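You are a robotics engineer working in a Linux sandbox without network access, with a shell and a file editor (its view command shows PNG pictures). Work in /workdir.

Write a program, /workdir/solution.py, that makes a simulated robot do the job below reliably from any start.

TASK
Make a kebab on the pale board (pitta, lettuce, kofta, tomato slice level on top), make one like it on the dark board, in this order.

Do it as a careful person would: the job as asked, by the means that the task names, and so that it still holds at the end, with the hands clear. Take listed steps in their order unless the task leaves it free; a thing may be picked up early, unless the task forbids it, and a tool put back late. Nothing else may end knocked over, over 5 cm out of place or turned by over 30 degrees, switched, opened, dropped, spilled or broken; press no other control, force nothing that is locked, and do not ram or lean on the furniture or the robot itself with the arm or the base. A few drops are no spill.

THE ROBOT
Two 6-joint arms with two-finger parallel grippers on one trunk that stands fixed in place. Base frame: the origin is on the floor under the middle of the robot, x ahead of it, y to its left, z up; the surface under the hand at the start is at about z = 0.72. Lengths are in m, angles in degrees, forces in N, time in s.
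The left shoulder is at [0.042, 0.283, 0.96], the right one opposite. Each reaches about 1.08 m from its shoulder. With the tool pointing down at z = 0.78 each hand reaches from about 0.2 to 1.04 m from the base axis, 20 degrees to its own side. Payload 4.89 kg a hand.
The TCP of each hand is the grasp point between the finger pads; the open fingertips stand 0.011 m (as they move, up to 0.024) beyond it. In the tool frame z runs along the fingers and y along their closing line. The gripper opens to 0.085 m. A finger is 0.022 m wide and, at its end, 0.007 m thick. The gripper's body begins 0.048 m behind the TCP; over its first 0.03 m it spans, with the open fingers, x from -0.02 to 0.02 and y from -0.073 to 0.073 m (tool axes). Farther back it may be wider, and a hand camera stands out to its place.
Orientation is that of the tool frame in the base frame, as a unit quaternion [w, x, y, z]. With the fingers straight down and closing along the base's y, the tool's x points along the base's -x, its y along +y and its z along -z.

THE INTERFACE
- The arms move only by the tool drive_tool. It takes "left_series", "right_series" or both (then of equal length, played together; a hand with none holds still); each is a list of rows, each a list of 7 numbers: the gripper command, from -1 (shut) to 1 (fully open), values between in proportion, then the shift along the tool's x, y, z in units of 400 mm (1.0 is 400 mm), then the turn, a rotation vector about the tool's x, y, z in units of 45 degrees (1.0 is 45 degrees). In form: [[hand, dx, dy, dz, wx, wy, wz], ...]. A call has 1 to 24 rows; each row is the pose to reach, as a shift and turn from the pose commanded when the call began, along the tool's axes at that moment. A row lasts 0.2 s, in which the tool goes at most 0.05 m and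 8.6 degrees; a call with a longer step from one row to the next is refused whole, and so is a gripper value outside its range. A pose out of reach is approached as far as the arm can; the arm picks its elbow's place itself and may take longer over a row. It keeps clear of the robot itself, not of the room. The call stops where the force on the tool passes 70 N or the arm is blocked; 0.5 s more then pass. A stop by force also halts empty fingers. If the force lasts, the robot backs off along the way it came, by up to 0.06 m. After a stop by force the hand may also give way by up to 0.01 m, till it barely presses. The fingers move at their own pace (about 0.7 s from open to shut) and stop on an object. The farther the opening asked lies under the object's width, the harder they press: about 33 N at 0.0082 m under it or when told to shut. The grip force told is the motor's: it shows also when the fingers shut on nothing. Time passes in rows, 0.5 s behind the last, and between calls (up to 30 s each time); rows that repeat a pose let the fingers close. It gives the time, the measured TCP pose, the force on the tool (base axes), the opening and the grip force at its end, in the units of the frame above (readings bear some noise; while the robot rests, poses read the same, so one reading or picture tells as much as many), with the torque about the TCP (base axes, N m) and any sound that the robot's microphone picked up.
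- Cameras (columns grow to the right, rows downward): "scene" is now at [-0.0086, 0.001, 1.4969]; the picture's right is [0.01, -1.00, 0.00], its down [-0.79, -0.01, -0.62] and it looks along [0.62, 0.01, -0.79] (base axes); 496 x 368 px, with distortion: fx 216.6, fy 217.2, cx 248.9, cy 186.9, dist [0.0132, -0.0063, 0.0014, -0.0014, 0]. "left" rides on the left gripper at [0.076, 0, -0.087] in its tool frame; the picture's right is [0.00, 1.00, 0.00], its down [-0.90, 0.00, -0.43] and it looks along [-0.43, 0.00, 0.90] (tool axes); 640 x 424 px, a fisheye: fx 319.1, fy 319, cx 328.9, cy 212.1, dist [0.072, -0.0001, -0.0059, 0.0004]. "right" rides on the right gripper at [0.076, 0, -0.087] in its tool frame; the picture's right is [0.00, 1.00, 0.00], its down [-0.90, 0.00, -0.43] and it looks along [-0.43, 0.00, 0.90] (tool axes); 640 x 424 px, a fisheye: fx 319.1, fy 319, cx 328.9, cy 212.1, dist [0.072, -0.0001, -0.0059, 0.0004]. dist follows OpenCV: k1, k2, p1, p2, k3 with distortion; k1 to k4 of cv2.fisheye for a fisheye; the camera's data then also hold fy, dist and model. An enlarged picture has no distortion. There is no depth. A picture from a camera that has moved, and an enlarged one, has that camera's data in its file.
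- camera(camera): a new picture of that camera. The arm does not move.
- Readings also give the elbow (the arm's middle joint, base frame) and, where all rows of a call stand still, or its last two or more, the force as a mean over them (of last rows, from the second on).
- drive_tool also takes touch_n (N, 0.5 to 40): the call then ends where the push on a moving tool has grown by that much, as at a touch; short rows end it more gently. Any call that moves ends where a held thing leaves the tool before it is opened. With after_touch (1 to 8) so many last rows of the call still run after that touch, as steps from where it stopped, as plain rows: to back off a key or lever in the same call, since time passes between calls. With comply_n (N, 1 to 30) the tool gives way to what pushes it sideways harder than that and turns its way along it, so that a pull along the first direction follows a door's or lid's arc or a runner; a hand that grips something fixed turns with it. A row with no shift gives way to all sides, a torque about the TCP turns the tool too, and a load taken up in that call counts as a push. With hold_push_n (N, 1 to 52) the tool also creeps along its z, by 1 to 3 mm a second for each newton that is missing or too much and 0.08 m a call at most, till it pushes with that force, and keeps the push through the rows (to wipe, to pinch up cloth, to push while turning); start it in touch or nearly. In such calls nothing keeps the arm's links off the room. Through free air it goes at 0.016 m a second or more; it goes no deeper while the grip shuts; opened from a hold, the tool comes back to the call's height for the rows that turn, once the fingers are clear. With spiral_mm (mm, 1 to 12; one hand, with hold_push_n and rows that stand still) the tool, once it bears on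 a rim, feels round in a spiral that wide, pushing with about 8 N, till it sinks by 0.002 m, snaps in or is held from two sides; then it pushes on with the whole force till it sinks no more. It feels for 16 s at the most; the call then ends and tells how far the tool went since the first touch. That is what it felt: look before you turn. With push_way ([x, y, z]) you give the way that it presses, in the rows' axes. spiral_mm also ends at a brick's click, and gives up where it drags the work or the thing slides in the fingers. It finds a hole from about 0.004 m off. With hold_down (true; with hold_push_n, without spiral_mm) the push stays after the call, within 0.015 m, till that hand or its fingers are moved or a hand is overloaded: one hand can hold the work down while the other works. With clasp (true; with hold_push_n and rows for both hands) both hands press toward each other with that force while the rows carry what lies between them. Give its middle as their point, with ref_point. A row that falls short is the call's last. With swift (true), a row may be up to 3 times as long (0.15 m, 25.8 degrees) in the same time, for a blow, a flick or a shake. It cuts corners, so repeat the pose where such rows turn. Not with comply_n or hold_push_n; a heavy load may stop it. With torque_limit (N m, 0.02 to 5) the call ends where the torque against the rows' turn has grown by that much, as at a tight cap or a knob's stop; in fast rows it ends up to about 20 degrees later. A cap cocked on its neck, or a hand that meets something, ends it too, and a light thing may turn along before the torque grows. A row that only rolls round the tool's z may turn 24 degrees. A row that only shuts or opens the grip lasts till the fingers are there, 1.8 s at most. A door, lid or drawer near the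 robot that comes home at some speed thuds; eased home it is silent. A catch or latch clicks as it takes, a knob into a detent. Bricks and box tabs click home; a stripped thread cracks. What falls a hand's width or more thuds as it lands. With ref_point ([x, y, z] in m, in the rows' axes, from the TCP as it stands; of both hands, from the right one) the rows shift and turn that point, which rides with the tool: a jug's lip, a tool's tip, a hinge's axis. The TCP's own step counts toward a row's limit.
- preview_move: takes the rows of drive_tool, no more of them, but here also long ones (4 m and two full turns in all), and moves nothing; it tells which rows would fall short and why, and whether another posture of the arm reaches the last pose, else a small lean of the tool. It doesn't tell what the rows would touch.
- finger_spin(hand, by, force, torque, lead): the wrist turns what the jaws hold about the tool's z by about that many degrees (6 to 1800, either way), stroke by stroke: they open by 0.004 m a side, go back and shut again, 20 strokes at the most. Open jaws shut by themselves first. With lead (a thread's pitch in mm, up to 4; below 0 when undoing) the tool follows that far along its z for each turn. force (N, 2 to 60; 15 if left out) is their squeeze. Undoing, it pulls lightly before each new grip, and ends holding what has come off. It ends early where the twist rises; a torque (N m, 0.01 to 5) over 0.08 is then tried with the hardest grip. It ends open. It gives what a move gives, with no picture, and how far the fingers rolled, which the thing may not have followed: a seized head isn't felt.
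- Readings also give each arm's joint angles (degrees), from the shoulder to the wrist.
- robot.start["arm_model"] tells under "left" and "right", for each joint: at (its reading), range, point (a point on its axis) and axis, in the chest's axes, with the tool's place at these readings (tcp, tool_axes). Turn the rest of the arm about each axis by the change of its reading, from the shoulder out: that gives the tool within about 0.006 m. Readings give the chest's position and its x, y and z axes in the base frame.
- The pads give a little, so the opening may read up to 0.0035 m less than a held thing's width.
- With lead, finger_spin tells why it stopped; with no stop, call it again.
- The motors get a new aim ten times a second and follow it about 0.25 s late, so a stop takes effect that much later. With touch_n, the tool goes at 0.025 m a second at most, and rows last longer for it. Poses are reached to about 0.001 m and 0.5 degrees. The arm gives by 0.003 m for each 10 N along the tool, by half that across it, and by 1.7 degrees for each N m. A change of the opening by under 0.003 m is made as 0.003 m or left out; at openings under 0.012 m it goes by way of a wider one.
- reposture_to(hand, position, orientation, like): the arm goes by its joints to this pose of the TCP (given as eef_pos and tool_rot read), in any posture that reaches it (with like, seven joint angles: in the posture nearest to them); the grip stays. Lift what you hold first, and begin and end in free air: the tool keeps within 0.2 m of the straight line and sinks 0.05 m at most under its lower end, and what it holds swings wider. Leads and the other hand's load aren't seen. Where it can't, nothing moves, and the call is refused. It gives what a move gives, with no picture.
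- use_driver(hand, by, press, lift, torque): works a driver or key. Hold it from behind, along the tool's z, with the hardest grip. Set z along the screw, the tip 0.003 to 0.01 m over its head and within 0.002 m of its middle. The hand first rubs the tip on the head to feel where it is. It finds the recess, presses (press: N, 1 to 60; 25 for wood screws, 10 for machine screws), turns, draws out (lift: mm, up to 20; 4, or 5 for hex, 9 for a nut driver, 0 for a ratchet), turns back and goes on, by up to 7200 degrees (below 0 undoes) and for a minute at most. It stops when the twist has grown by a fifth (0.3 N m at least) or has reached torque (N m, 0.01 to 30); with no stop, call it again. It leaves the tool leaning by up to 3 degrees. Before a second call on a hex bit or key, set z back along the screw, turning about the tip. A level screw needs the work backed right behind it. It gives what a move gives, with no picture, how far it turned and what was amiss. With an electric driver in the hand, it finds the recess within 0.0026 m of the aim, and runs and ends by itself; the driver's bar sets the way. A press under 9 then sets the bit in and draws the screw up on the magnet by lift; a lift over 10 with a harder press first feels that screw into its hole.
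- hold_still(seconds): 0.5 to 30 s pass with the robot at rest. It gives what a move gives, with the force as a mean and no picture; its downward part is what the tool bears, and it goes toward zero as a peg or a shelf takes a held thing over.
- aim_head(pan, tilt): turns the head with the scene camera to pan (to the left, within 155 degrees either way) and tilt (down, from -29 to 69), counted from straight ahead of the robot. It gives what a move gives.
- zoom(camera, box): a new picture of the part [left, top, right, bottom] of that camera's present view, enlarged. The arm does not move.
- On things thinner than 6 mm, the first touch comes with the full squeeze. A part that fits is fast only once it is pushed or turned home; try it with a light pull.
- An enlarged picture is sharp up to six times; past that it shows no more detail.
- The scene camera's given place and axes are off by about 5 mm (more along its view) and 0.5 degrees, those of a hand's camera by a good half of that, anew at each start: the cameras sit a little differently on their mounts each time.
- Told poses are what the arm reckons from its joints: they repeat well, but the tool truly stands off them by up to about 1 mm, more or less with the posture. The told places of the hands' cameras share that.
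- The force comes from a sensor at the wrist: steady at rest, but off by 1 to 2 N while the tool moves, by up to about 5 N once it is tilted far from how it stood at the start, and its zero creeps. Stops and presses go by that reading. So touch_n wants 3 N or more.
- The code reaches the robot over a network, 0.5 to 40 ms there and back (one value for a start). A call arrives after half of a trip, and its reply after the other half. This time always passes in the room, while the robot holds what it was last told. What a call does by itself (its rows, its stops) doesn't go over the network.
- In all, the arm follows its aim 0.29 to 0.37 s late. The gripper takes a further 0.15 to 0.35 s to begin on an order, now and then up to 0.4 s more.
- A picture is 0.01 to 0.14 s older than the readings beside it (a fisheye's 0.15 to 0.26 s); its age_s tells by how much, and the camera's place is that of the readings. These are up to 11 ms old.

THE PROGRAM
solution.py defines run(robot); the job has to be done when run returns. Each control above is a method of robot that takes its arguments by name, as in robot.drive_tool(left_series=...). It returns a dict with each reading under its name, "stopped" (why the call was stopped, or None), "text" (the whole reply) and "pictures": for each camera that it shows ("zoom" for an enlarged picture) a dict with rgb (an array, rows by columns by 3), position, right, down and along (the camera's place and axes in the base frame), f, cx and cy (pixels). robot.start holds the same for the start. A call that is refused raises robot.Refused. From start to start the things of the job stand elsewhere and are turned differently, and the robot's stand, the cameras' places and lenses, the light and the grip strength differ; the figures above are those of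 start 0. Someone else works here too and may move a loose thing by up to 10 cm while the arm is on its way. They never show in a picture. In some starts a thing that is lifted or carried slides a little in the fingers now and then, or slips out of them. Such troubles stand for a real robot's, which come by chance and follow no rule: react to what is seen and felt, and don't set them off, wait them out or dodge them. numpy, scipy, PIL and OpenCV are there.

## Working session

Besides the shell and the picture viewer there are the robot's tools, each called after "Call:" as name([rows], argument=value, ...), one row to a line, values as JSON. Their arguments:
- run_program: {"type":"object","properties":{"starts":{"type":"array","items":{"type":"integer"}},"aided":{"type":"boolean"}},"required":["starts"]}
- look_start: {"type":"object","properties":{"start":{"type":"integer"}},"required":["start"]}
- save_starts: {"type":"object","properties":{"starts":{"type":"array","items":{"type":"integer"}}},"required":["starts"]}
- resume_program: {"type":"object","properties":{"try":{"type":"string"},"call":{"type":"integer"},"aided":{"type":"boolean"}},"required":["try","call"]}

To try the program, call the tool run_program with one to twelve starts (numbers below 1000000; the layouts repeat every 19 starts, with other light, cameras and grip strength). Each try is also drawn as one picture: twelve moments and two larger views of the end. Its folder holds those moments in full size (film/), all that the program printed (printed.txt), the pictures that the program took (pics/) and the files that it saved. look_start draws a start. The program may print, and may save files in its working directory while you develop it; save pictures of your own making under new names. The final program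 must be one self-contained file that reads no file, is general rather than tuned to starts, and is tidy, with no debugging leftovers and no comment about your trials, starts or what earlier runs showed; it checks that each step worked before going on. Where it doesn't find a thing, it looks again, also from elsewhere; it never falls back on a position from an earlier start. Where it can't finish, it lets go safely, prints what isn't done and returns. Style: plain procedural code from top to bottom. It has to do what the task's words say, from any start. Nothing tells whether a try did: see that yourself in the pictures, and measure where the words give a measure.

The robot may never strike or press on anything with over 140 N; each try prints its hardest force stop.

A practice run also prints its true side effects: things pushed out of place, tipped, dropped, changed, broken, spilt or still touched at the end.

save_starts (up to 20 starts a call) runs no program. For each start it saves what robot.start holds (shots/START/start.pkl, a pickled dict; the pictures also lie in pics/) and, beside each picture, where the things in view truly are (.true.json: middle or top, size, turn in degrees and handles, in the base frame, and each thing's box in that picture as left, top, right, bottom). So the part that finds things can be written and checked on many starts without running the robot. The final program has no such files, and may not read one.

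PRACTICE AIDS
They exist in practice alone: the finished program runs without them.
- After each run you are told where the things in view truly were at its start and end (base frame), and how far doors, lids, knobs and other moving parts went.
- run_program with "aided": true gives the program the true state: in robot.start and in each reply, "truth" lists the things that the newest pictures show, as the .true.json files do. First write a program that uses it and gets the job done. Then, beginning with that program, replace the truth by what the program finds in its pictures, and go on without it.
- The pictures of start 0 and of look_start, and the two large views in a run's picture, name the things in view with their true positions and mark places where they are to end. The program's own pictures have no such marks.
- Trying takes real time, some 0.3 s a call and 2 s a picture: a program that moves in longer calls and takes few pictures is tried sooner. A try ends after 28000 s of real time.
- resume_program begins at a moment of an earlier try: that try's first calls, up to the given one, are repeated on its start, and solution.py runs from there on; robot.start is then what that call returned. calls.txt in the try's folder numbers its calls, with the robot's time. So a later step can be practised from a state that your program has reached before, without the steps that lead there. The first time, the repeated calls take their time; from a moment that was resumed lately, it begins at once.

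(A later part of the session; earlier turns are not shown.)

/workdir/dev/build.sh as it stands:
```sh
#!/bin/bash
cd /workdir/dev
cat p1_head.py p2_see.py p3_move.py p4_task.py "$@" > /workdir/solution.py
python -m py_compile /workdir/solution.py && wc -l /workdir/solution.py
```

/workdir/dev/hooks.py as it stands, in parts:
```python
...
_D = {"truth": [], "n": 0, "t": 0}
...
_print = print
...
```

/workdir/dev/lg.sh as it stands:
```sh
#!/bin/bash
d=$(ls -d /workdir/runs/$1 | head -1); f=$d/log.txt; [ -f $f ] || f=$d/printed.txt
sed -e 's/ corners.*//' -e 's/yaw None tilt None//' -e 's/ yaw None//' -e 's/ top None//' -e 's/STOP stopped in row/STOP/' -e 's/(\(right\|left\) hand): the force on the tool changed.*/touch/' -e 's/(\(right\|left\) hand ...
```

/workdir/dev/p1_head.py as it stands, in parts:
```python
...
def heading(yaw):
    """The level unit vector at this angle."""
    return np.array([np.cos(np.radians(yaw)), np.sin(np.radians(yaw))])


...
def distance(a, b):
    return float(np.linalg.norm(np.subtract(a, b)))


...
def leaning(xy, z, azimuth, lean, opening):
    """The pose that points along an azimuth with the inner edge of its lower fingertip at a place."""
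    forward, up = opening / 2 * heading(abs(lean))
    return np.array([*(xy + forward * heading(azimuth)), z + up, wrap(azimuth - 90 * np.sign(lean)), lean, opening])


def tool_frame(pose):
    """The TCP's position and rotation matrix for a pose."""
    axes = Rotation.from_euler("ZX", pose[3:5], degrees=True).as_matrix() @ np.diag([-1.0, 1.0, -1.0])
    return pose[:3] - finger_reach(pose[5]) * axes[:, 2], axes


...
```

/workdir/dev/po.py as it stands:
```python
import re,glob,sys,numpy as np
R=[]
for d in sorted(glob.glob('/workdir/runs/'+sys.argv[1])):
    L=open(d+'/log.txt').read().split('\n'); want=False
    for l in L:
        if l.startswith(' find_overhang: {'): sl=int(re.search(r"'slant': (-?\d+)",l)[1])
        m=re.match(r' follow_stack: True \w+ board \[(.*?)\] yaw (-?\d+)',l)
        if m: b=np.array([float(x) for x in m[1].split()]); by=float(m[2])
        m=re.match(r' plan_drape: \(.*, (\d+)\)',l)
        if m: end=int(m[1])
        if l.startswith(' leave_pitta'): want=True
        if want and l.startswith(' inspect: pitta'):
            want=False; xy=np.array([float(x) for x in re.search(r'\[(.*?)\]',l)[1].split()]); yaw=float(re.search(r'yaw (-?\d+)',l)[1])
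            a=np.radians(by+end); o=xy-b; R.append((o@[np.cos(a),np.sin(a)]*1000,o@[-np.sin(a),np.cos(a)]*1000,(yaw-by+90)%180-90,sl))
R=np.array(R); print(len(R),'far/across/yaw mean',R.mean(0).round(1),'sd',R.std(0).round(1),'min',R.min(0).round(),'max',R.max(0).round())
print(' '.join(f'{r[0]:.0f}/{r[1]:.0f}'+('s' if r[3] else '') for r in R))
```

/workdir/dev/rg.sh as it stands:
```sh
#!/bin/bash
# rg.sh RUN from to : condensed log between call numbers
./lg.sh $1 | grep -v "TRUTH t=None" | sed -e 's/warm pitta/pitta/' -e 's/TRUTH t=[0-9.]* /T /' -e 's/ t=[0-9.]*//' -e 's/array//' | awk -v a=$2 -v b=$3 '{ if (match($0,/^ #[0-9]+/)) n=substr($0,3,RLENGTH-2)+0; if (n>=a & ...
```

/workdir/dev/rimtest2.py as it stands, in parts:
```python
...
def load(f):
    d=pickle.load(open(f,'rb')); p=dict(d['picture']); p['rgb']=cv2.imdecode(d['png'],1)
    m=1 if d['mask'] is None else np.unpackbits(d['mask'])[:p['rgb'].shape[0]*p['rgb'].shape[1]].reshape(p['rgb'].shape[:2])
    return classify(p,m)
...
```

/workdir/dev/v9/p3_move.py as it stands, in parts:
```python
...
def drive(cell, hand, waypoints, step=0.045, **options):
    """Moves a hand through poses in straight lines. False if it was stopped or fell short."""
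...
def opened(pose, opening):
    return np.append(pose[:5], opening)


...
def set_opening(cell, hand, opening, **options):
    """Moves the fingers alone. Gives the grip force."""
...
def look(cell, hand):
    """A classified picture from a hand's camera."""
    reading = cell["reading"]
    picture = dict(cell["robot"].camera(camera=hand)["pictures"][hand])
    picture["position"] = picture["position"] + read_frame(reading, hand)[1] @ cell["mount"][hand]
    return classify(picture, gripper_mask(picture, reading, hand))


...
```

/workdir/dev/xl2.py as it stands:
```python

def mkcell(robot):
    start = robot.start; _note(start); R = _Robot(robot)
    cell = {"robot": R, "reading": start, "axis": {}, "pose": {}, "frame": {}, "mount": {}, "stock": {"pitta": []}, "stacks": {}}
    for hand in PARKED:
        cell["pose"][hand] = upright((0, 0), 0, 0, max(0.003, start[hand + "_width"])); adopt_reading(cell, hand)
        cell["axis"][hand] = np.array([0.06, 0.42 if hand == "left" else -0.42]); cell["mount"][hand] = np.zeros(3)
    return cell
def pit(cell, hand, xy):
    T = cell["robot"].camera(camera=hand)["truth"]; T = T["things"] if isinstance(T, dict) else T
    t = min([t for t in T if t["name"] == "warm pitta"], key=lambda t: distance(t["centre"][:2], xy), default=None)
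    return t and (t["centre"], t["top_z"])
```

```bash
cd /workdir/dev; python sm.py '088_*'; python po.py '088_*'; python pp.py '088_*'; cp /tmp/a.png /tmp/b.png
cat > fin.py <<'E'
import glob,sys,cv2,numpy as np
# the last two hand pictures of each try (one of each kebab)
ims=[]
for d in sorted(glob.glob('/workdir/runs/'+sys.argv[1]),key=lambda d:int(d.split('start')[-1])):
    fs=[f for f in sorted(glob.glob(d+'/pics/*.png')+glob.glob(d+'/pics/*.jpg'))]
    for f in fs[-2:]:
        im=cv2.imread(f)[0:300,170:490]; im=cv2.resize(im,(256,240),interpolation=cv2.INTER_AREA)
        cv2.putText(im,d.split('start')[-1]+' '+f.split('/')[-1][:-4],(3,14),0,.5,(0,255,255),1); ims.append(im)
while len(ims)%6: ims.append(ims[0]*0)
cv2.imwrite('/tmp/a.png',np.vstack([np.hstack(ims[i:i+6]) for i in range(0,len(ims),6)]))
E
ls ../runs/088_start85/pics | tail -5; python fin.py '088_*'
```

```text
088_start85 nogrip#17 20.9N unsure#51 3.9N(gather) | 4.3N | 4.0N LOST#118 carryfail#118 6.4N | 2.3N | nogrip#167 21.9N | miss#211 3.9N | 5.3N | 3.8N |  |  | t=416.8
088_start88 nogrip#17 23.8N unsure#52 heap#59 3.7N(gather) unsure#94 | 5.0N | 3.7N | 4.1N | nogrip#161 24.4N | miss#204 2.7N | 8.5N | 6.1N |  |  | t=389.5
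088_start89 nogrip#17 19.0N | miss#62 4.7N | 4.8N | 3.1N | nogrip#124 18.0N | LOST#168 6.2N | 5.6N | 4.0N |  |  | t=334.4
088_start93 3.3N | 5.0N | 4.5N | 3.7N | nogrip#125 10.9N | miss#168 3.2N | 5.5N | 4.7N |  |  | t=322.7
088_start94 nogrip#17 6.9N | miss#60 8.6N | 3.5N | 4.1N | nogrip#122 6.0N | 7.9N | 4.9N | 4.0N |  |  | t=332.8
088_start95 nogrip#17 5.0N | 4.5N | 3.9N | 2.9N | nogrip#117 3.9N | miss#160 3.7N | 5.2N | 3.3N |  |  | t=319.9
088_start96 nogrip#18 9.4N unsure#57 9.3N(gather) slide | miss#111 2.9N | 4.8N | 3.5N | 3.5N | 5.9N | 5.8N | 4.5N |  |  | t=417.9
088_start97 nogrip#17 6.0N | miss#63 5.7N | 5.0N | 3.7N | nogrip#130 6.2N | 5.2N | 4.5N | 3.5N |  |  | t=346.1
088_start98 nogrip#17 7.1N | miss#60 7.5N | 4.5N | 3.3N | nogrip#122 6.0N | 4.7N | 5.5N | 3.3N |  |  | t=329.2
088_start99 nogrip#17 9.7N | 4.8N | 4.5N | 4.2N | miss#225 3.2N | miss#399 4.0N | search 5.4N | 4.6N |  |  | t=369.1
088_start100 nogrip#17 19.8N | 3.9N | 5.8N | 4.0N | nogrip#118 19.4N | miss#161 LOST#169 4.9N | 4.6N | 3.4N |  |  | t=358.2
088_start101 3.6N | 4.5N | 5.5N | 6.1N | 4.5N | miss#158 4.8N | 5.6N | 4.1N |  |  | t=344.5
26 far/across/yaw mean [-9.2  0.2  1.3  3.4] sd [31.   5.   4.1  7.1] min [-116.  -11.   -5.   -8.] max [14. 11. 12. 24.]
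3/1 1/1s -5/-5 7/-2 -116/11 12/-9 -8/-2 -5/10 -2/-2s 9/1s -6/-2 -5/-1 -2/-0 -1/-1 -5/1 -5/-1 9/-3 -110/-11s -26/4s -1/-0 -7/-1 -7/-4s 10/3s 4/6s 4/-0 14/9s
297_right.png
299_right.json
299_right.png
301_right.json
301_right.png
```

View /tmp/b.png

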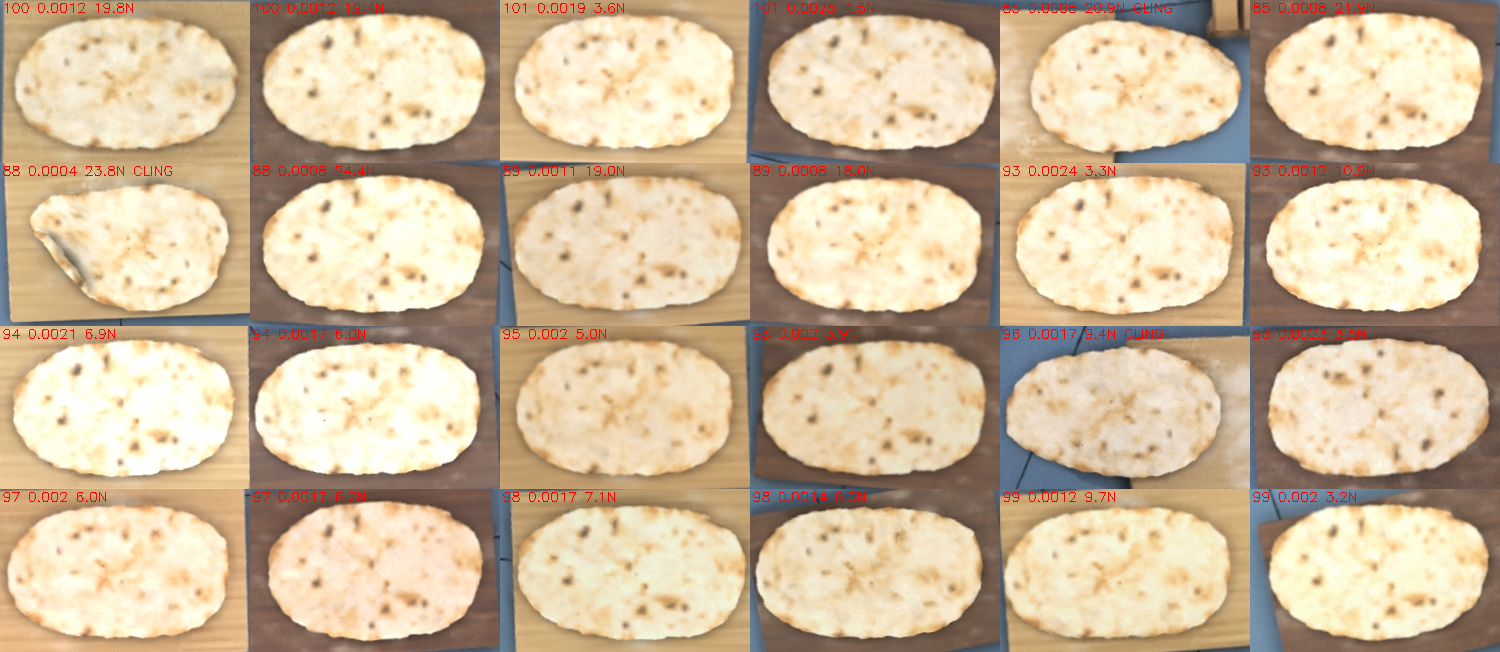

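View /tmp/a.png

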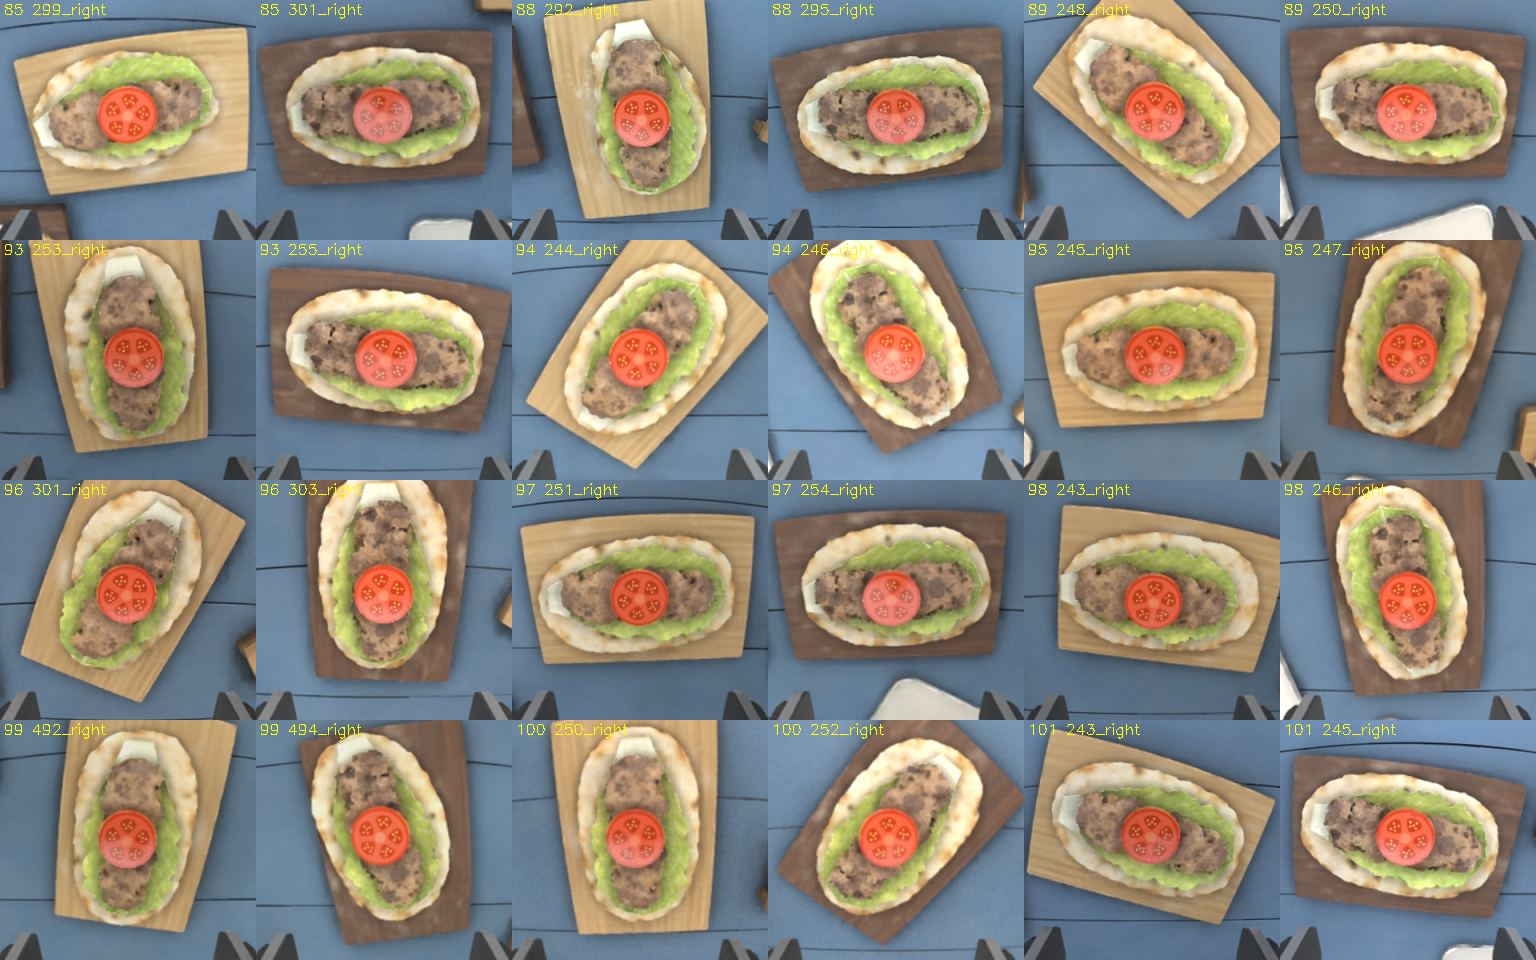

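```bash
cd /workdir/dev; ./rg.sh 088_start85 24 56 70 | cut -c1-130 | grep -v " w 0.0 gf"; grep -c "hold_down: 0$" ../runs/088*/log.txt | grep -v ":0"; grep "hold_down:" ../runs/088_start{88,96}/log.txt
```

```text
 #24 l x8 p [0.4007, -0.1258, 1.0112] w 0.0008 gf 21.4 
 T pitta [0.401, -0.135, 0.889] top 1.017
 #25 l x21 p [0.3735, 0.0679, 0.7634] w 0.0008 gf 21.4 
 T pitta [0.384, -0.012, 0.743] top 0.763
 #27 r x18 p [0.3885, -0.0423, 0.8437] w 0.0199 gf 0.0 
 #28 r x2 p [0.3833, -0.0031, 0.7992] w 0.0199 gf 0.0 
 #29 r x20 p [0.3838, -0.0026, 0.765] w 0.0199 gf 0.0 STOP 14 touch
 #30 r x1 p [0.3836, -0.0037, 0.7646] w 0.0199 gf 0.2 {hold_push_n: 4, hold_down: True} 
 hold_down: 0.057
 #31 l x1 p [0.3744, 0.0593, 0.7699] w 0.022 gf 0.1 
 #32 l x6 p [0.3692, 0.0926, 0.809] w 0.022 gf 0.1 
 T pitta [0.386, -0.007, 0.747] top 0.782
 #34 l x1 p [0.3691, 0.0925, 0.8089] w 0.022 gf 0.1 
 #35 l x3 p [0.3675, 0.1082, 0.8281] w 0.022 gf 0.0 
 T pitta [0.386, -0.007, 0.751] top 0.809
 #37 l x1 p [0.3674, 0.1081, 0.8279] w 0.022 gf 0.0 
 #38 l x3 p [0.3651, 0.1245, 0.8468] w 0.022 gf 0.0 
 T pitta [0.386, -0.003, 0.753] top 0.82
 #40 l x1 p [0.3651, 0.1242, 0.8475] w 0.022 gf 0.0 
 #41 l x3 p [0.363, 0.14, 0.8662] w 0.022 gf 0.1 
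 T pitta [0.385, 0.0, 0.756] top 0.838
 #43 l x1 p [0.3631, 0.1405, 0.8658] w 0.022 gf 0.0 
 #44 l x3 p [0.3605, 0.1563, 0.8854] w 0.022 gf 0.0 
 T pitta [0.385, 0.003, 0.759] top 0.857
 #46 l x1 p [0.3604, 0.1566, 0.8849] w 0.022 gf 0.1 
 #47 r x21 p [0.4532, -0.5591, 1.009] w 0.0851 gf 0.0 
 T pitta [0.378, 0.109, 0.733] top 0.747
 #48 l x6 p [0.3627, 0.141, 0.8916] w 0.022 gf 0.0 
 leave_pitta: None
 spot: None
 bread_on_fingers: False
 #53 l x1 p [0.3743, 0.0523, 1.0148] w 0.03 gf 0.0 
 #54 l x5 p [0.4146, -0.0156, 0.8901] w 0.0851 gf 0.1 
 spot: pitta [0.38 0.106] yaw 100 z 0.7200 fit 0.70 | err [ 2. -3.] tz 0.733
 #56 l x3 p [0.4087, 0.1113, 0.8715] w 0.0851 gf 0.0 
 spot: pitta [0.381 0.096] yaw 97 z 0.7200 fit 0.58 | err [ 3. -13.] tz 0.733
 choose_gather: [0.3913 0.0121] az 97
../runs/088_start88/log.txt: hold_down: 0.05700000000000001
../runs/088_start88/log.txt: hold_down: 0.08080000000000001
../runs/088_start96/log.txt: hold_down: 0.05700000000000001
../runs/088_start96/log.txt: hold_down: 0.082
```

```bash
cd /workdir/dev; for f in e27 e28 e29 e30 e31 e32 e33 e34 e35; do echo "== $f"; tail -n 16 $f.py | cut -c1-190; done | head -150; grep -n "hold_down:" -B1 ../runs/088_start{88,96}/log.txt | grep "#" | cut -c1-70
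```

```text
== e27
def run(robot):
    cell = mkcell(robot); hand = "left"
    grip = {"rim": np.array([0.8485, 0.3441]), "z": 0.743, "azimuth": 244.0, "lean": -60.0}
    outside, under, *closing = scoop_path(grip)
    pv = lambda poses: robot.preview_move(**rows_to(cell, hand, poses))["text"][:330]
    print("A", pv([outside, under])); print("B", pv([raised(outside, 0.82 - outside[2]), raised(outside, 0.04), outside]))
    print(travel(cell, hand, raised(outside, 0.04)), cell["reading"]["text"][:900])
    print(cell["pose"][hand], raised(outside, 0.04), [r for r in robot.start["arm_model"][hand]["range"]] if "arm_model" in robot.start else "")
== e28

def run(robot):
    start = robot.start; _note(start); R = _Robot(robot)
    cell = {"robot": R, "reading": start, "axis": {}, "pose": {}, "frame": {}, "mount": {}, "stock": {"pitta": []}, "stacks": {}}
    for hand in PARKED:
        cell["pose"][hand] = upright((0, 0), 0, 0, start[hand + "_width"]); adopt_reading(cell, hand)
        cell["axis"][hand] = np.array([0.06, 0.42 if hand == "left" else -0.42]); cell["mount"][hand] = np.zeros(3)
    T = start["truth"]; T = T["things"] if isinstance(T, dict) else T; here = cell["pose"]["left"][:2]
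    P = sorted([t for t in T if t["name"] == "warm pitta"], key=lambda t: distance(t["centre"][:2], here))
    B = min([t for t in T if "board" in t["name"]], key=lambda t: distance(t["centre"][:2], here))
    mk = lambda k, t, z: {"kind": k, "xy": np.array(t["centre"][:2]), "yaw": t.get("yaw") or 0, "z": z}
    stack = cell["stacks"][B["name"]] = [mk(B["name"], B, TABLE_Z)]
    cell["stock"]["pitta"] = [mk("pitta", P[0], 0.738)]
    if len(P) > 1: cell["stacks"]["x"] = [dict(stack[0], xy=np.array([2., 2.])), mk("pitta", P[1], 0.738)]
    globals()["ATTEMPTS"] = 6
    print("Both" if add_layer(cell, "pitta", stack) else "Not done")
== e29
def run(robot):
    cell = mkcell(robot); hand = "left"; other = "right"
    low = cell["pose"][hand].copy(); az = low[3] + 90 * np.sign(low[4])
    _print("before", low.round(3), pit(cell, hand, low[:2]))
    xy = low[:2] + 0.065 * heading(az)
    _print(press_on(cell, other, xy, wrist_yaw(cell, other, az), 0.03))
    set_opening(cell, other, 0.03, hold_push_n=5, hold_down=True)
    drive(cell, hand, [leaning(low[:2], low[2], az, low[4], 0.022)])
    for k in range(1, 5):
        ok = drive(cell, hand, [leaning(low[:2] - 0.015 * k * heading(az), low[2] + 0.004, az, low[4], 0.022)], step=0.008)
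        r = cell["reading"]; _print(k, ok, r["left_eef_pos"], r["left_force"], r["right_force"], pit(cell, hand, low[:2]))
    pose = cell["pose"][hand]
    drive(cell, hand, [upright(pose[:2], pose[2] + 0.045, pose[3], pose[5])]); r = cell["reading"]
    _print("up", r["left_force"], pit(cell, hand, low[:2])); look(cell, hand)
    park(cell, other)
    _print("end", pit(cell, hand, low[:2])); look(cell, hand)
== e30
def pit(cell, hand, xy):
    T = cell["robot"].camera(camera=hand)["truth"]; T = T["things"] if isinstance(T, dict) else T
    t = min([t for t in T if t["name"] == "warm pitta"], key=lambda t: distance(t["centre"][:2], xy), default=None)
    return t and (t["centre"], t["top_z"])

def run(robot):
    cell = mkcell(robot); hand = "left"; other = "right"
    low = cell["pose"][hand].copy(); tipz = low[2]
    def state():
        c, top = pit(cell, hand, low[:2]); return round(top - cell["pose"][hand][2], 3), c
    _print("start", low.round(3), state())
    for k in range(8):
        set_opening(cell, hand, 0); s = (cell["reading"]["left_width"], cell["reading"]["left_grip_force"])
        set_opening(cell, hand, 0.03); st = state()
        _print(k, s, st)
        if st[0] < -0.02: break
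== e31
    t = min([t for t in T if t["name"] == "warm pitta"], key=lambda t: distance(t["centre"][:2], xy), default=None)
    return t and (t["centre"], t["top_z"])
def run(robot):
    cell = mkcell(robot); hand = "left"; other = "right"
    low = cell["pose"][hand].copy(); az = low[3] + 90 * np.sign(low[4])
    def state(tag):
        c, top = pit(cell, hand, low[:2]); r = cell["reading"]; d = round(float(top - cell["pose"][hand][2]), 3)
        _print(tag, d, c, top, r["left_force"], r["right_force"], r["left_width"]); return top < 0.765
    low = leaning(low[:2], low[2], az, low[4], 0.022); drive(cell, hand, [low]); z = tool_frame(low)[1][:, 2]
    for k in (0.051, 0.08, 0.108, 0.135, 0.16):
        drive(cell, hand, [low - (*(k * z), 0, 0, 0)], step=0.01)
        if state(f"pull{k}"): break
        look(cell, hand)
        set_opening(cell, hand, 0); set_opening(cell, hand, 0.022)
        if state("reclose"): break
    look(cell, hand)
== e32
    for b in ((0.55, 0.2), (0.55, -0.15)):
        for az in (-170, -130, -90, -50, -10, 40):
            for lean in (40, 26, 14):
                low = np.array([*(np.array(b) - 0.07 * heading(az)), 0.86, wrap(az + 90), -lean, 0.022])
                ok = travel(cell, hand, low, 0.86); s = f"{b} az {az} lean {lean} {ok}: "
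                for turn in (180, 135, 225, 90, 270, 0):
                    yaw = wrap(az + turn); best = "-"
                    if abs(yaw) <= 135:
                        best = "X"
                        for ahead in (0.04, 0.055, 0.07, 0.085, 0.1, 0.12, 0.14):
                            pin = upright(low[:2] + ahead * heading(az), 0.86, yaw, 0.02)
                            t = robot.preview_move(**rows_to(cell, other, [(cell["pose"][other] + pin) / 2, pin]))["text"]
                            if "would fall short" not in t: best = f"{ahead*1000:.0f}"; break
                            if len(seen) < 3 and t[:60] not in seen: seen.add(t[:60]); _print(t[:400])
                    s += f" {turn}:{best}"
                _print(s)
== e33
    T = cell["robot"].camera(camera=hand)["truth"]; T = T["things"] if isinstance(T, dict) else T
    t = min([t for t in T if t["name"] == "warm pitta"], key=lambda t: distance(t["centre"][:2], xy), default=None)
    return t and (t["centre"], t["top_z"])
def show(cell, tag, hand="right"):
    r = cell["robot"].camera(camera=hand); T = r["truth"]; T = T["things"] if isinstance(T, dict) else T; here = cell["pose"][hand][:2]
    s = tag
    for name in ("warm pitta", "cos lettuce leaf", "lamb kofta"):
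        t = min([t for t in T if t["name"] == name], key=lambda t: distance(t["centre"][:2], here), default=None)
        if t: s += f" {t['centre']}" + (f" {t['yaw']} {t['tilt']}" if t.get("yaw") is not None else "")
    _print(s, cell["reading"][hand + "_force"])
def run(robot):
    cell = mkcell(robot); hand = "right"; cell["pose"][hand][5] = 0.053
    drive(cell, hand, [raised(cell["pose"][hand], 0.03)], step=0.0149); show(cell, "up")
    for k in range(4):
        cell["reading"] = robot.hold_still(seconds=1); show(cell, f"wait{k}")
    look(cell, hand)
== e34
        cell["pose"][hand] = upright((0, 0), 0, 0, max(0.003, start[hand + "_width"])); adopt_reading(cell, hand)
        cell["axis"][hand] = np.array([0.06, 0.42 if hand == "left" else -0.42]); cell["mount"][hand] = np.zeros(3)
    return cell
def pit(cell, hand, xy):
    T = cell["robot"].camera(camera=hand)["truth"]; T = T["things"] if isinstance(T, dict) else T
    t = min([t for t in T if t["name"] == "warm pitta"], key=lambda t: distance(t["centre"][:2], xy), default=None)
    return t and (t["centre"], t["top_z"])
_ss = strand_seen
def strand_seen(view, a, b):
    r = _ss(view, a, b); T = [t for t in _D["now"] if t["name"] == "warm pitta"]; t = min(T, key=lambda t: distance(t["centre"][:2], a[:2]))
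    _print("strand", r, t["centre"], t["top_z"]); return r
def run(robot):
    cell = mkcell(robot); hand = "left"; other = "right"
    low = cell["pose"][hand].copy(); az = low[3] + 90 * np.sign(low[4])
    leave_pitta(cell, hand, {"lean": low[4]}, az)
    _print("end", pit(cell, hand, low[:2])); look(cell, hand)
== e35
    t = min([t for t in T if t["name"] == "warm pitta"], key=lambda t: distance(t["centre"][:2], xy), default=None)
    return t and (t["centre"], t["top_z"])
def run(robot):
    cell = mkcell(robot); hand = "left"; other = "right"
    low = cell["pose"][hand].copy(); az = low[3] + 90 * np.sign(low[4])
    gap = hold_down(cell, other, low, az)
    drive(cell, hand, [leaning(low[:2], low[2], az, low[4], 0.022)])
    low = cell["pose"][hand]; out = []
    for pull in gap * np.array([0.9, 1.4, 1.9, 2.4, 2.4, 2.4]):
        drive(cell, hand, [low - (*(pull * tool_frame(low)[1][:, 2]), 0, 0, 0)], step=0.01)
        set_opening(cell, hand, 0); set_opening(cell, hand, 0.022)
        look(cell, hand)
        _pickle.dump((cell["pose"], low, az), open(f"pose{_D['n']:03d}.pkl", "wb"))
        T = [t for t in _D["now"] if t["name"] == "warm pitta"]; t = min(T, key=lambda t: distance(t["centre"][:2], low[:2]))
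        out.append((_D["n"], t["top_z"]))
    _print(out)
../runs/088_start88/log.txt-72-  #30 t=54.4 r rows 1 p [0.5872, 0.0726
../runs/088_start88/log.txt-330-  #174 t=274.1 r rows 1 p [0.556, -0.1
../runs/088_start96/log.txt-82-  #35 t=58.7 r rows 1 p [0.4548, 0.2039
../runs/088_start96/log.txt-353-  #187 t=303.5 r rows 1 p [0.4662, -0.
```

```bash
cd /workdir/dev; cat > e42.py <<'E'
def run(robot):
    cell = mkcell(robot); h = "left"
    low = cell["pose"][h]; azimuth = low[3] + 90 * np.sign(low[4]); xy = low[:2]
    drive(cell, h, [leaning(low[:2], low[2], azimuth, low[4], 0.022)])
    low = cell["pose"][h]; x, y, z = tool_frame(low)[1].T
    def at(pull, side=0, lean=None, opening=0.022):
        p = low - (*(pull * z + side * x), 0, 0, 0); p[5] = opening
        if lean is not None: p[4] = np.sign(low[4]) * lean
        return p
    def say(tag):
        drive(cell, h, [at(0.075)], step=0.01); look(cell, h)
        T = [t for t in _D["now"] if t["name"] == "warm pitta"]; t = min(T, key=lambda t: distance(t["centre"][:2], xy))
        _print(tag, t["centre"], t["top_z"], end=" | "); return t["top_z"] < 0.775
    if say("pull"): return
    drive(cell, h, [at(0.03, opening=0.06), at(0.03), at(0.0), at(0.0), at(0.02)], step=0.01)
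    if say("slack"): return
    drive(cell, h, [at(0.05, 0.07), at(0.05, -0.07), at(0.06)], step=0.02)
    if say("side"): return
    drive(cell, h, [at(0.075, lean=70), at(0.075, lean=70, opening=0.06), at(0.075)], step=0.02)
    if say("lean70"): return
    p = at(0.075, lean=0); p[:2] -= 0.05 * heading(azimuth); p[2] = 0.765
    drive(cell, h, [p, opened(p, 0.06), p], step=0.02)
    if say("upright back"): return
    for _ in range(2): set_opening(cell, h, 0); set_opening(cell, h, 0.022)
    say("snap")
E
./build.sh hooks.py xl2.py e42.py
```

```text
1246 /workdir/solution.py
```

Call:
resume_program(try="088_start85", call=30, aided=true)

```text
start 85: the program ran to its end; ended at 62 s after 3 calls; force stops 0; side effects: warm pitta is still touched; picture: runs/089_start85/film.png
truly, at the start (base frame, m): warm pitta middle [0.446, 0.241, 0.751]; warm pitta middle [0.7, 0.195, 0.751]; cos lettuce leaf middle [0.558, -0.493, 0.732], turned -73.0 degrees; cos lettuce leaf middle [0.653, -0.464, 0.732], turned -73.0 degrees; lamb kofta middle [0.412, -0.541, 0.734]; lamb kofta middle [0.481, -0.522, 0.733]; tomato slice middle [0.75, -0.041, 0.729]; tomato slice middle [0.744, -0.116, 0.729]; pale board middle [0.387, -0.019, 0.729], turned 98.0 degrees; dark board middle [0.566, -0.202, 0.729], turned -86.0 degrees; white fillings tray middle [0.537, -0.501, 0.726], turned -73.0 degrees; white tomato dish middle [0.747, -0.078, 0.724], turned -94.0 degrees; slatted trivet middle [0.7, 0.196, 0.734], turned -74.0 degrees; slatted trivet middle [0.446, 0.24, 0.734], turned -85.0 degrees
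truly, at the end (base frame, m): warm pitta middle [0.385, -0.01, 0.741]; warm pitta middle [0.7, 0.195, 0.751]; lamb kofta middle [0.412, -0.541, 0.734]; lamb kofta middle [0.481, -0.522, 0.733]; tomato slice middle [0.75, -0.041, 0.729]; tomato slice middle [0.744, -0.116, 0.729]; pale board middle [0.387, -0.018, 0.729], turned 98.0 degrees; dark board middle [0.566, -0.202, 0.729], turned -86.0 degrees; slatted trivet middle [0.446, 0.24, 0.734], turned -85.0 degrees; slatted trivet middle [0.7, 0.196, 0.734], turned -74.0 degrees; white tomato dish middle [0.747, -0.078, 0.724], turned -94.0 degrees
pull [0.385, -0.01, 0.741] 0.751 |
```

Call:
resume_program(try="088_start88", call=30, aided=true)

```text
start 88: the program ran to its end; ended at 80 s after 21 calls; force stops 0; side effects: warm pitta is still touched; picture: runs/090_start88/film.png
truly, at the start (base frame, m): warm pitta middle [0.572, 0.267, 0.751]; warm pitta middle [0.826, 0.259, 0.751]; cos lettuce leaf middle [0.708, -0.441, 0.732], turned -110.0 degrees; cos lettuce leaf middle [0.801, -0.475, 0.732], turned -110.0 degrees; lamb kofta middle [0.563, -0.39, 0.734]; lamb kofta middle [0.629, -0.418, 0.733]; tomato slice middle [0.846, -0.039, 0.729]; tomato slice middle [0.831, -0.113, 0.729]; pale board middle [0.572, 0.072, 0.729], turned -174.0 degrees; dark board middle [0.558, -0.138, 0.729], turned -83.0 degrees; slatted trivet middle [0.571, 0.266, 0.734], turned -110.0 degrees; white fillings tray middle [0.686, -0.434, 0.726], turned -110.0 degrees; slatted trivet middle [0.826, 0.26, 0.734], turned -58.0 degrees
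truly, at the end (base frame, m): warm pitta middle [0.585, 0.069, 0.754]; warm pitta middle [0.826, 0.259, 0.751]; lamb kofta middle [0.563, -0.39, 0.734]; tomato slice middle [0.846, -0.039, 0.729]; tomato slice middle [0.831, -0.113, 0.729]; pale board middle [0.572, 0.072, 0.729], turned -174.0 degrees; dark board middle [0.558, -0.138, 0.729], turned -83.0 degrees; slatted trivet middle [0.571, 0.266, 0.734], turned -110.0 degrees; slatted trivet middle [0.826, 0.26, 0.734], turned -58.0 degrees; white tomato dish middle [0.839, -0.076, 0.724], turned -102.0 degrees
pull [0.585, 0.069, 0.755] 0.81 | slack [0.585, 0.069, 0.754] 0.81 | side [0.585, 0.069, 0.754] 0.809 | lean70 [0.585, 0.069, 0.754] 0.811 | upright back [0.585, 0.068, 0.754] 0.81 | snap [0.585, 0.069, 0.754] 0.81 |
```

Call:
resume_program(try="088_start96", call=35, aided=true)

```text
start 96: the program ran to its end; ended at 62 s after 3 calls; force stops 0; side effects: warm pitta is still touched; picture: runs/091_start96/film.png
truly, at the start (base frame, m): warm pitta middle [0.484, 0.404, 0.751]; warm pitta middle [0.777, 0.371, 0.751]; cos lettuce leaf middle [0.535, -0.346, 0.732], turned -105.0 degrees; cos lettuce leaf middle [0.631, -0.371, 0.732], turned -105.0 degrees; lamb kofta middle [0.386, -0.31, 0.734]; lamb kofta middle [0.455, -0.33, 0.733]; tomato slice middle [0.723, 0.197, 0.729]; tomato slice middle [0.736, 0.122, 0.729]; pale board middle [0.435, 0.21, 0.729], turned -25.0 degrees; dark board middle [0.461, -0.011, 0.729], turned 178.0 degrees; white fillings tray middle [0.513, -0.341, 0.726], turned -105.0 degrees; slatted trivet middle [0.484, 0.403, 0.734], turned -55.0 degrees; slatted trivet middle [0.777, 0.372, 0.734], turned -80.0 degrees; white tomato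 dish middle [0.729, 0.159, 0.724], turned -80.0 degrees
truly, at the end (base frame, m): warm pitta middle [0.447, 0.209, 0.741]; warm pitta middle [0.777, 0.371, 0.751]; cos lettuce leaf middle [0.535, -0.346, 0.732], turned -105.0 degrees; cos lettuce leaf middle [0.631, -0.371, 0.732], turned -105.0 degrees; lamb kofta middle [0.455, -0.33, 0.733]; tomato slice middle [0.723, 0.197, 0.729]; tomato slice middle [0.736, 0.122, 0.729]; pale board middle [0.435, 0.21, 0.729], turned -25.0 degrees; dark board middle [0.461, -0.011, 0.729], turned 178.0 degrees; white tomato dish middle [0.729, 0.159, 0.724], turned -80.0 degrees; slatted trivet middle [0.484, 0.403, 0.734], turned -55.0 degrees; slatted trivet middle [0.777, 0.372, 0.734], turned -80.0 degrees
pull [0.447, 0.209, 0.741] 0.746 |
```

```bash
cd /workdir/dev; python - <<'E'
import pickle,cv2,glob,numpy as np
fs=sorted(glob.glob('/workdir/runs/090_start88/view*.pkl'))[:2]
ims=[cv2.resize(cv2.imdecode(pickle.load(open(f,'rb'))['png'],1)[...,::-1][160:400,200:460],None,fx=2.5,fy=2.5) for f in fs]
cv2.imwrite('/tmp/a.png',np.hstack(ims))
E
for r in 067_start69 066_start61 076_start78 076_start66 053_start26; do echo $r $(grep "hold_down:" -B1 ../runs/$r/log.txt | grep -o "#[0-9]*"); done; ./rg.sh 088_start96 35 52 | cut -c1-100 | grep -v " w 0.0 gf"
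```

```text
067_start69 #30 #64
066_start61 #31 #66
076_start78 #35 #93
076_start66 #34 #85
053_start26 #27 #117
 #35 r x1 p [0.4548, 0.2039, 0.764] w 0.0199 gf 0.1 {hold_push_n: 4, hold_down: True} 
 hold_down: 0.057
 #36 l x1 p [0.5152, 0.1842, 0.7694] w 0.0221 gf 0.1 
 #37 l x6 p [0.5463, 0.1737, 0.8093] w 0.0221 gf 0.1 
 T pitta [0.448, 0.207, 0.745] top 0.783
 #39 l x1 p [0.5461, 0.1738, 0.8092] w 0.0221 gf 0.1 
 #40 l x3 p [0.5614, 0.1695, 0.8277] w 0.0221 gf 0.0 
 T pitta [0.449, 0.207, 0.75] top 0.809
 #42 l x1 p [0.5612, 0.1696, 0.8277] w 0.0221 gf 0.1 
 #43 l x3 p [0.5769, 0.1646, 0.8472] w 0.0221 gf 0.1 
 #45 l x1 p [0.5766, 0.1647, 0.8469] w 0.0221 gf 0.0 
 #46 l x3 p [0.5922, 0.1588, 0.8663] w 0.0221 gf 0.1 
 T pitta [0.455, 0.205, 0.755] top 0.84
 #48 l x1 p [0.5927, 0.159, 0.866] w 0.0221 gf 0.0 
 #49 l x3 p [0.6074, 0.1547, 0.8852] w 0.0221 gf 0.1 
 T pitta [0.458, 0.204, 0.758] top 0.859
 #51 l x1 p [0.607, 0.1539, 0.885] w 0.0221 gf 0.1 
 #52 r x22 p [0.4461, -0.4071, 0.9738] w 0.0853 gf 0.0 
 T pitta [0.55, 0.168, 0.734] top 0.747
```

View /tmp/a.png

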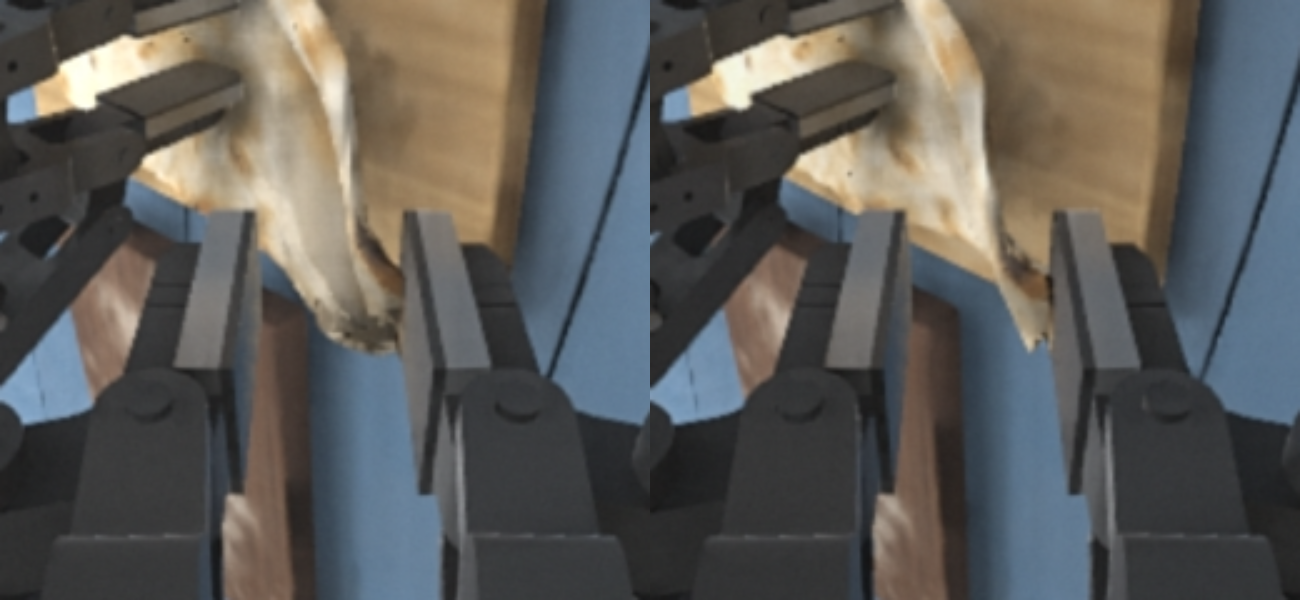

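```bash
cd /workdir/dev; cat > e42.py <<'E'
def run(robot):
    cell = mkcell(robot); h = "left"
    low = cell["pose"][h]; azimuth = low[3] + 90 * np.sign(low[4]); xy = low[:2]
    drive(cell, h, [leaning(low[:2], low[2], azimuth, low[4], 0.022)])
    low = cell["pose"][h]; x, y, z = tool_frame(low)[1].T
    def at(pull): return low - (*(pull * z), 0, 0, 0)
    def say(tag):
        look(cell, h)
        T = [t for t in _D["now"] if t["name"] == "warm pitta"]; t = min(T, key=lambda t: distance(t["centre"][:2], xy))
        _print(tag, t["top_z"], np.round(np.linalg.norm(cell["reading"]["left_force"]), 1), end=" | "); return t["top_z"] < 0.775
    for pull in (0.1, 0.125, 0.15, 0.175):
        drive(cell, h, [at(pull)], step=0.01)
        if say(pull): return
    for k in range(3):
        set_opening(cell, h, 0); set_opening(cell, h, 0.022)
        if say("snap"): return
E
./build.sh hooks.py xl2.py e42.py
```

```text
1237 /workdir/solution.py
```

Call:
resume_program(try="088_start88", call=30, aided=true)

```text
start 88: the program ran to its end; ended at 70 s after 18 calls; force stops 0; side effects: warm pitta is still touched; picture: runs/092_start88/film.png
truly, at the start (base frame, m): warm pitta middle [0.572, 0.267, 0.751]; warm pitta middle [0.826, 0.259, 0.751]; cos lettuce leaf middle [0.708, -0.441, 0.732], turned -110.0 degrees; cos lettuce leaf middle [0.801, -0.475, 0.732], turned -110.0 degrees; lamb kofta middle [0.563, -0.39, 0.734]; lamb kofta middle [0.629, -0.418, 0.733]; tomato slice middle [0.846, -0.039, 0.729]; tomato slice middle [0.831, -0.113, 0.729]; pale board middle [0.572, 0.072, 0.729], turned -174.0 degrees; dark board middle [0.558, -0.138, 0.729], turned -83.0 degrees; slatted trivet middle [0.571, 0.266, 0.734],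 turned -110.0 degrees; white fillings tray middle [0.686, -0.434, 0.726], turned -110.0 degrees; slatted trivet middle [0.826, 0.26, 0.734], turned -58.0 degrees
truly, at the end (base frame, m): warm pitta middle [0.593, 0.069, 0.762]; warm pitta middle [0.826, 0.259, 0.751]; lamb kofta middle [0.563, -0.39, 0.734]; lamb kofta middle [0.629, -0.418, 0.733]; tomato slice middle [0.846, -0.039, 0.729]; pale board middle [0.572, 0.072, 0.729], turned -174.0 degrees; dark board middle [0.558, -0.138, 0.729], turned -83.0 degrees; slatted trivet middle [0.571, 0.266, 0.734], turned -110.0 degrees; slatted trivet middle [0.826, 0.26, 0.734], turned -58.0 degrees; white tomato dish middle [0.839, -0.076, 0.724], turned -102.0 degrees
0.1 0.828 3.7 | 0.125 0.847 4.1 | 0.15 0.856 4.3 | 0.175 0.858 4.4 | snap 0.858 3.9 | snap 0.858 4.3 | snap 0.856 4.3 |
```

Call:
resume_program(try="067_start69", call=30, aided=true)

```text
start 69: the program ran to its end; ended at 89 s after 18 calls; force stops 0; side effects: warm pitta is still touched; picture: runs/093_start69/film.png
truly, at the start (base frame, m): warm pitta middle [0.572, 0.267, 0.751]; warm pitta middle [0.826, 0.259, 0.751]; cos lettuce leaf middle [0.708, -0.441, 0.732], turned -110.0 degrees; cos lettuce leaf middle [0.801, -0.475, 0.732], turned -110.0 degrees; lamb kofta middle [0.563, -0.39, 0.734]; lamb kofta middle [0.629, -0.418, 0.733]; tomato slice middle [0.846, -0.039, 0.729]; tomato slice middle [0.831, -0.113, 0.729]; pale board middle [0.572, 0.072, 0.729], turned -174.0 degrees; dark board middle [0.558, -0.138, 0.729], turned -83.0 degrees; slatted trivet middle [0.571, 0.266, 0.734], turned -110.0 degrees; white fillings tray middle [0.686, -0.434, 0.726], turned -110.0 degrees; slatted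 trivet middle [0.826, 0.26, 0.734], turned -58.0 degrees; white tomato dish middle [0.839, -0.076, 0.724], turned -102.0 degrees
truly, at the end (base frame, m): warm pitta middle [0.617, 0.08, 0.771]; warm pitta middle [0.826, 0.259, 0.751]; lamb kofta middle [0.563, -0.39, 0.734]; lamb kofta middle [0.629, -0.418, 0.733]; tomato slice middle [0.846, -0.039, 0.729]; pale board middle [0.571, 0.072, 0.729], turned -174.0 degrees; dark board middle [0.558, -0.138, 0.729], turned -83.0 degrees; slatted trivet middle [0.571, 0.266, 0.734], turned -110.0 degrees; slatted trivet middle [0.826, 0.26, 0.734], turned -58.0 degrees; white tomato dish middle [0.839, -0.076, 0.724], turned -102.0 degrees
0.1 0.847 1.5 | 0.125 0.867 1.8 | 0.15 0.878 2.0 | 0.175 0.881 1.8 | snap 0.876 1.7 | snap 0.872 1.3 | snap 0.875 1.6 |
```

Call:
resume_program(try="066_start61", call=31, aided=true)

```text
start 61: the program ran to its end; ended at 77 s after 12 calls; force stops 0; side effects: warm pitta is still touched; picture: runs/094_start61/film.png
truly, at the start (base frame, m): warm pitta middle [0.583, 0.417, 0.751]; warm pitta middle [0.894, 0.389, 0.751]; cos lettuce leaf middle [0.871, -0.24, 0.732], turned -106.0 degrees; cos lettuce leaf middle [0.965, -0.268, 0.732], turned -106.0 degrees; lamb kofta middle [0.722, -0.201, 0.734]; lamb kofta middle [0.79, -0.223, 0.733]; tomato slice middle [0.863, 0.1, 0.729]; tomato slice middle [0.863, 0.024, 0.729]; pale board middle [0.616, 0.194, 0.729], turned 171.0 degrees; dark board middle [0.478, -0.022, 0.729], turned 8.0 degrees; slatted trivet middle [0.582, 0.416, 0.734], turned -121.0 degrees; white fillings tray middle [0.848, -0.236, 0.726], turned -106.0 degrees; slatted trivet middle [0.894, 0.389, 0.734],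 turned -123.0 degrees; white tomato dish middle [0.863, 0.062, 0.724], turned -90.0 degrees
truly, at the end (base frame, m): warm pitta middle [0.586, 0.198, 0.742]; warm pitta middle [0.894, 0.389, 0.751]; cos lettuce leaf middle [0.871, -0.24, 0.732], turned -106.0 degrees; cos lettuce leaf middle [0.965, -0.268, 0.732], turned -106.0 degrees; lamb kofta middle [0.722, -0.201, 0.734]; lamb kofta middle [0.79, -0.223, 0.733]; tomato slice middle [0.863, 0.1, 0.729]; tomato slice middle [0.863, 0.024, 0.729]; pale board middle [0.616, 0.194, 0.729], turned 171.0 degrees; dark board middle [0.478, -0.022, 0.729], turned 8.0 degrees; slatted trivet middle [0.582, 0.416, 0.734], turned -121.0 degrees; white tomato dish middle [0.863, 0.062, 0.724], turned -90.0 degrees; slatted trivet middle [0.894, 0.389, 0.734], turned -123.0 degrees
0.1 0.843 2.3 | 0.125 0.862 2.0 | 0.15 0.882 2.8 | 0.175 0.901 2.6 | snap 0.755 1.6 |
```

Call:
resume_program(try="053_start26", call=27, aided=true)

```text
start 26: the program ran to its end; ended at 62 s after 18 calls; force stops 0; side effects: warm pitta is still touched; picture: runs/095_start26/film.png
truly, at the start (base frame, m): warm pitta middle [0.573, 0.475, 0.751]; warm pitta middle [0.762, 0.42, 0.751]; cos lettuce leaf middle [0.714, -0.296, 0.732], turned -92.0 degrees; cos lettuce leaf middle [0.813, -0.299, 0.732], turned -92.0 degrees; lamb kofta middle [0.56, -0.294, 0.734]; lamb kofta middle [0.632, -0.299, 0.733]; tomato slice middle [0.779, 0.096, 0.729]; tomato slice middle [0.792, 0.021, 0.729]; pale board middle [0.475, 0.214, 0.729], turned -125.0 degrees; dark board middle [0.517, -0.028, 0.729], turned 169.0 degrees; white fillings tray middle [0.691, -0.297, 0.726], turned -92.0 degrees; slatted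 trivet middle [0.573, 0.474, 0.734], turned -90.0 degrees; white tomato dish middle [0.786, 0.059, 0.724], turned -80.0 degrees; slatted trivet middle [0.762, 0.421, 0.734], turned -61.0 degrees
truly, at the end (base frame, m): warm pitta middle [0.486, 0.227, 0.765]; warm pitta middle [0.762, 0.42, 0.751]; lamb kofta middle [0.56, -0.294, 0.734]; lamb kofta middle [0.632, -0.299, 0.733]; tomato slice middle [0.779, 0.096, 0.729]; tomato slice middle [0.792, 0.021, 0.729]; pale board middle [0.475, 0.214, 0.729], turned -125.0 degrees; dark board middle [0.517, -0.028, 0.729], turned 169.0 degrees; slatted trivet middle [0.573, 0.474, 0.734], turned -90.0 degrees; slatted trivet middle [0.762, 0.421, 0.734], turned -61.0 degrees; white tomato dish middle [0.786, 0.059, 0.724], turned -80.0 degrees
0.1 0.833 5.7 | 0.125 0.855 6.2 | 0.15 0.876 6.6 | 0.175 0.897 7.9 | snap 0.897 6.8 | snap 0.894 7.0 | snap 0.893 6.7 |
```

```bash
cd /workdir/dev; cat > e42.py <<'E'
def run(robot):
    cell = mkcell(robot); h = "left"
    low = cell["pose"][h]; azimuth = low[3] + 90 * np.sign(low[4]); xy = low[:2]
    drive(cell, h, [leaning(low[:2], low[2], azimuth, low[4], 0.022)])
    low = cell["pose"][h]; x, y, z = tool_frame(low)[1].T
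    def at(pull): return low - (*(pull * z), 0, 0, 0)
    def say(tag):
        look(cell, h)
        T = [t for t in _D["now"] if t["name"] == "warm pitta"]; t = min(T, key=lambda t: distance(t["centre"][:2], xy))
        _print(tag, t["top_z"], end=" | "); return t["top_z"] < 0.775
    for pull in PULLS:
        drive(cell, h, [at(pull)], step=0.01)
        if say(pull): return
        set_opening(cell, h, 0); set_opening(cell, h, 0.022)
        if say("snap"): return
E
echo "PULLS = (0.0513, 0.076, 0.1, 0.125, 0.15)" > x.py; ./build.sh hooks.py xl2.py e42.py x.py
```

```text
1237 /workdir/solution.py
```

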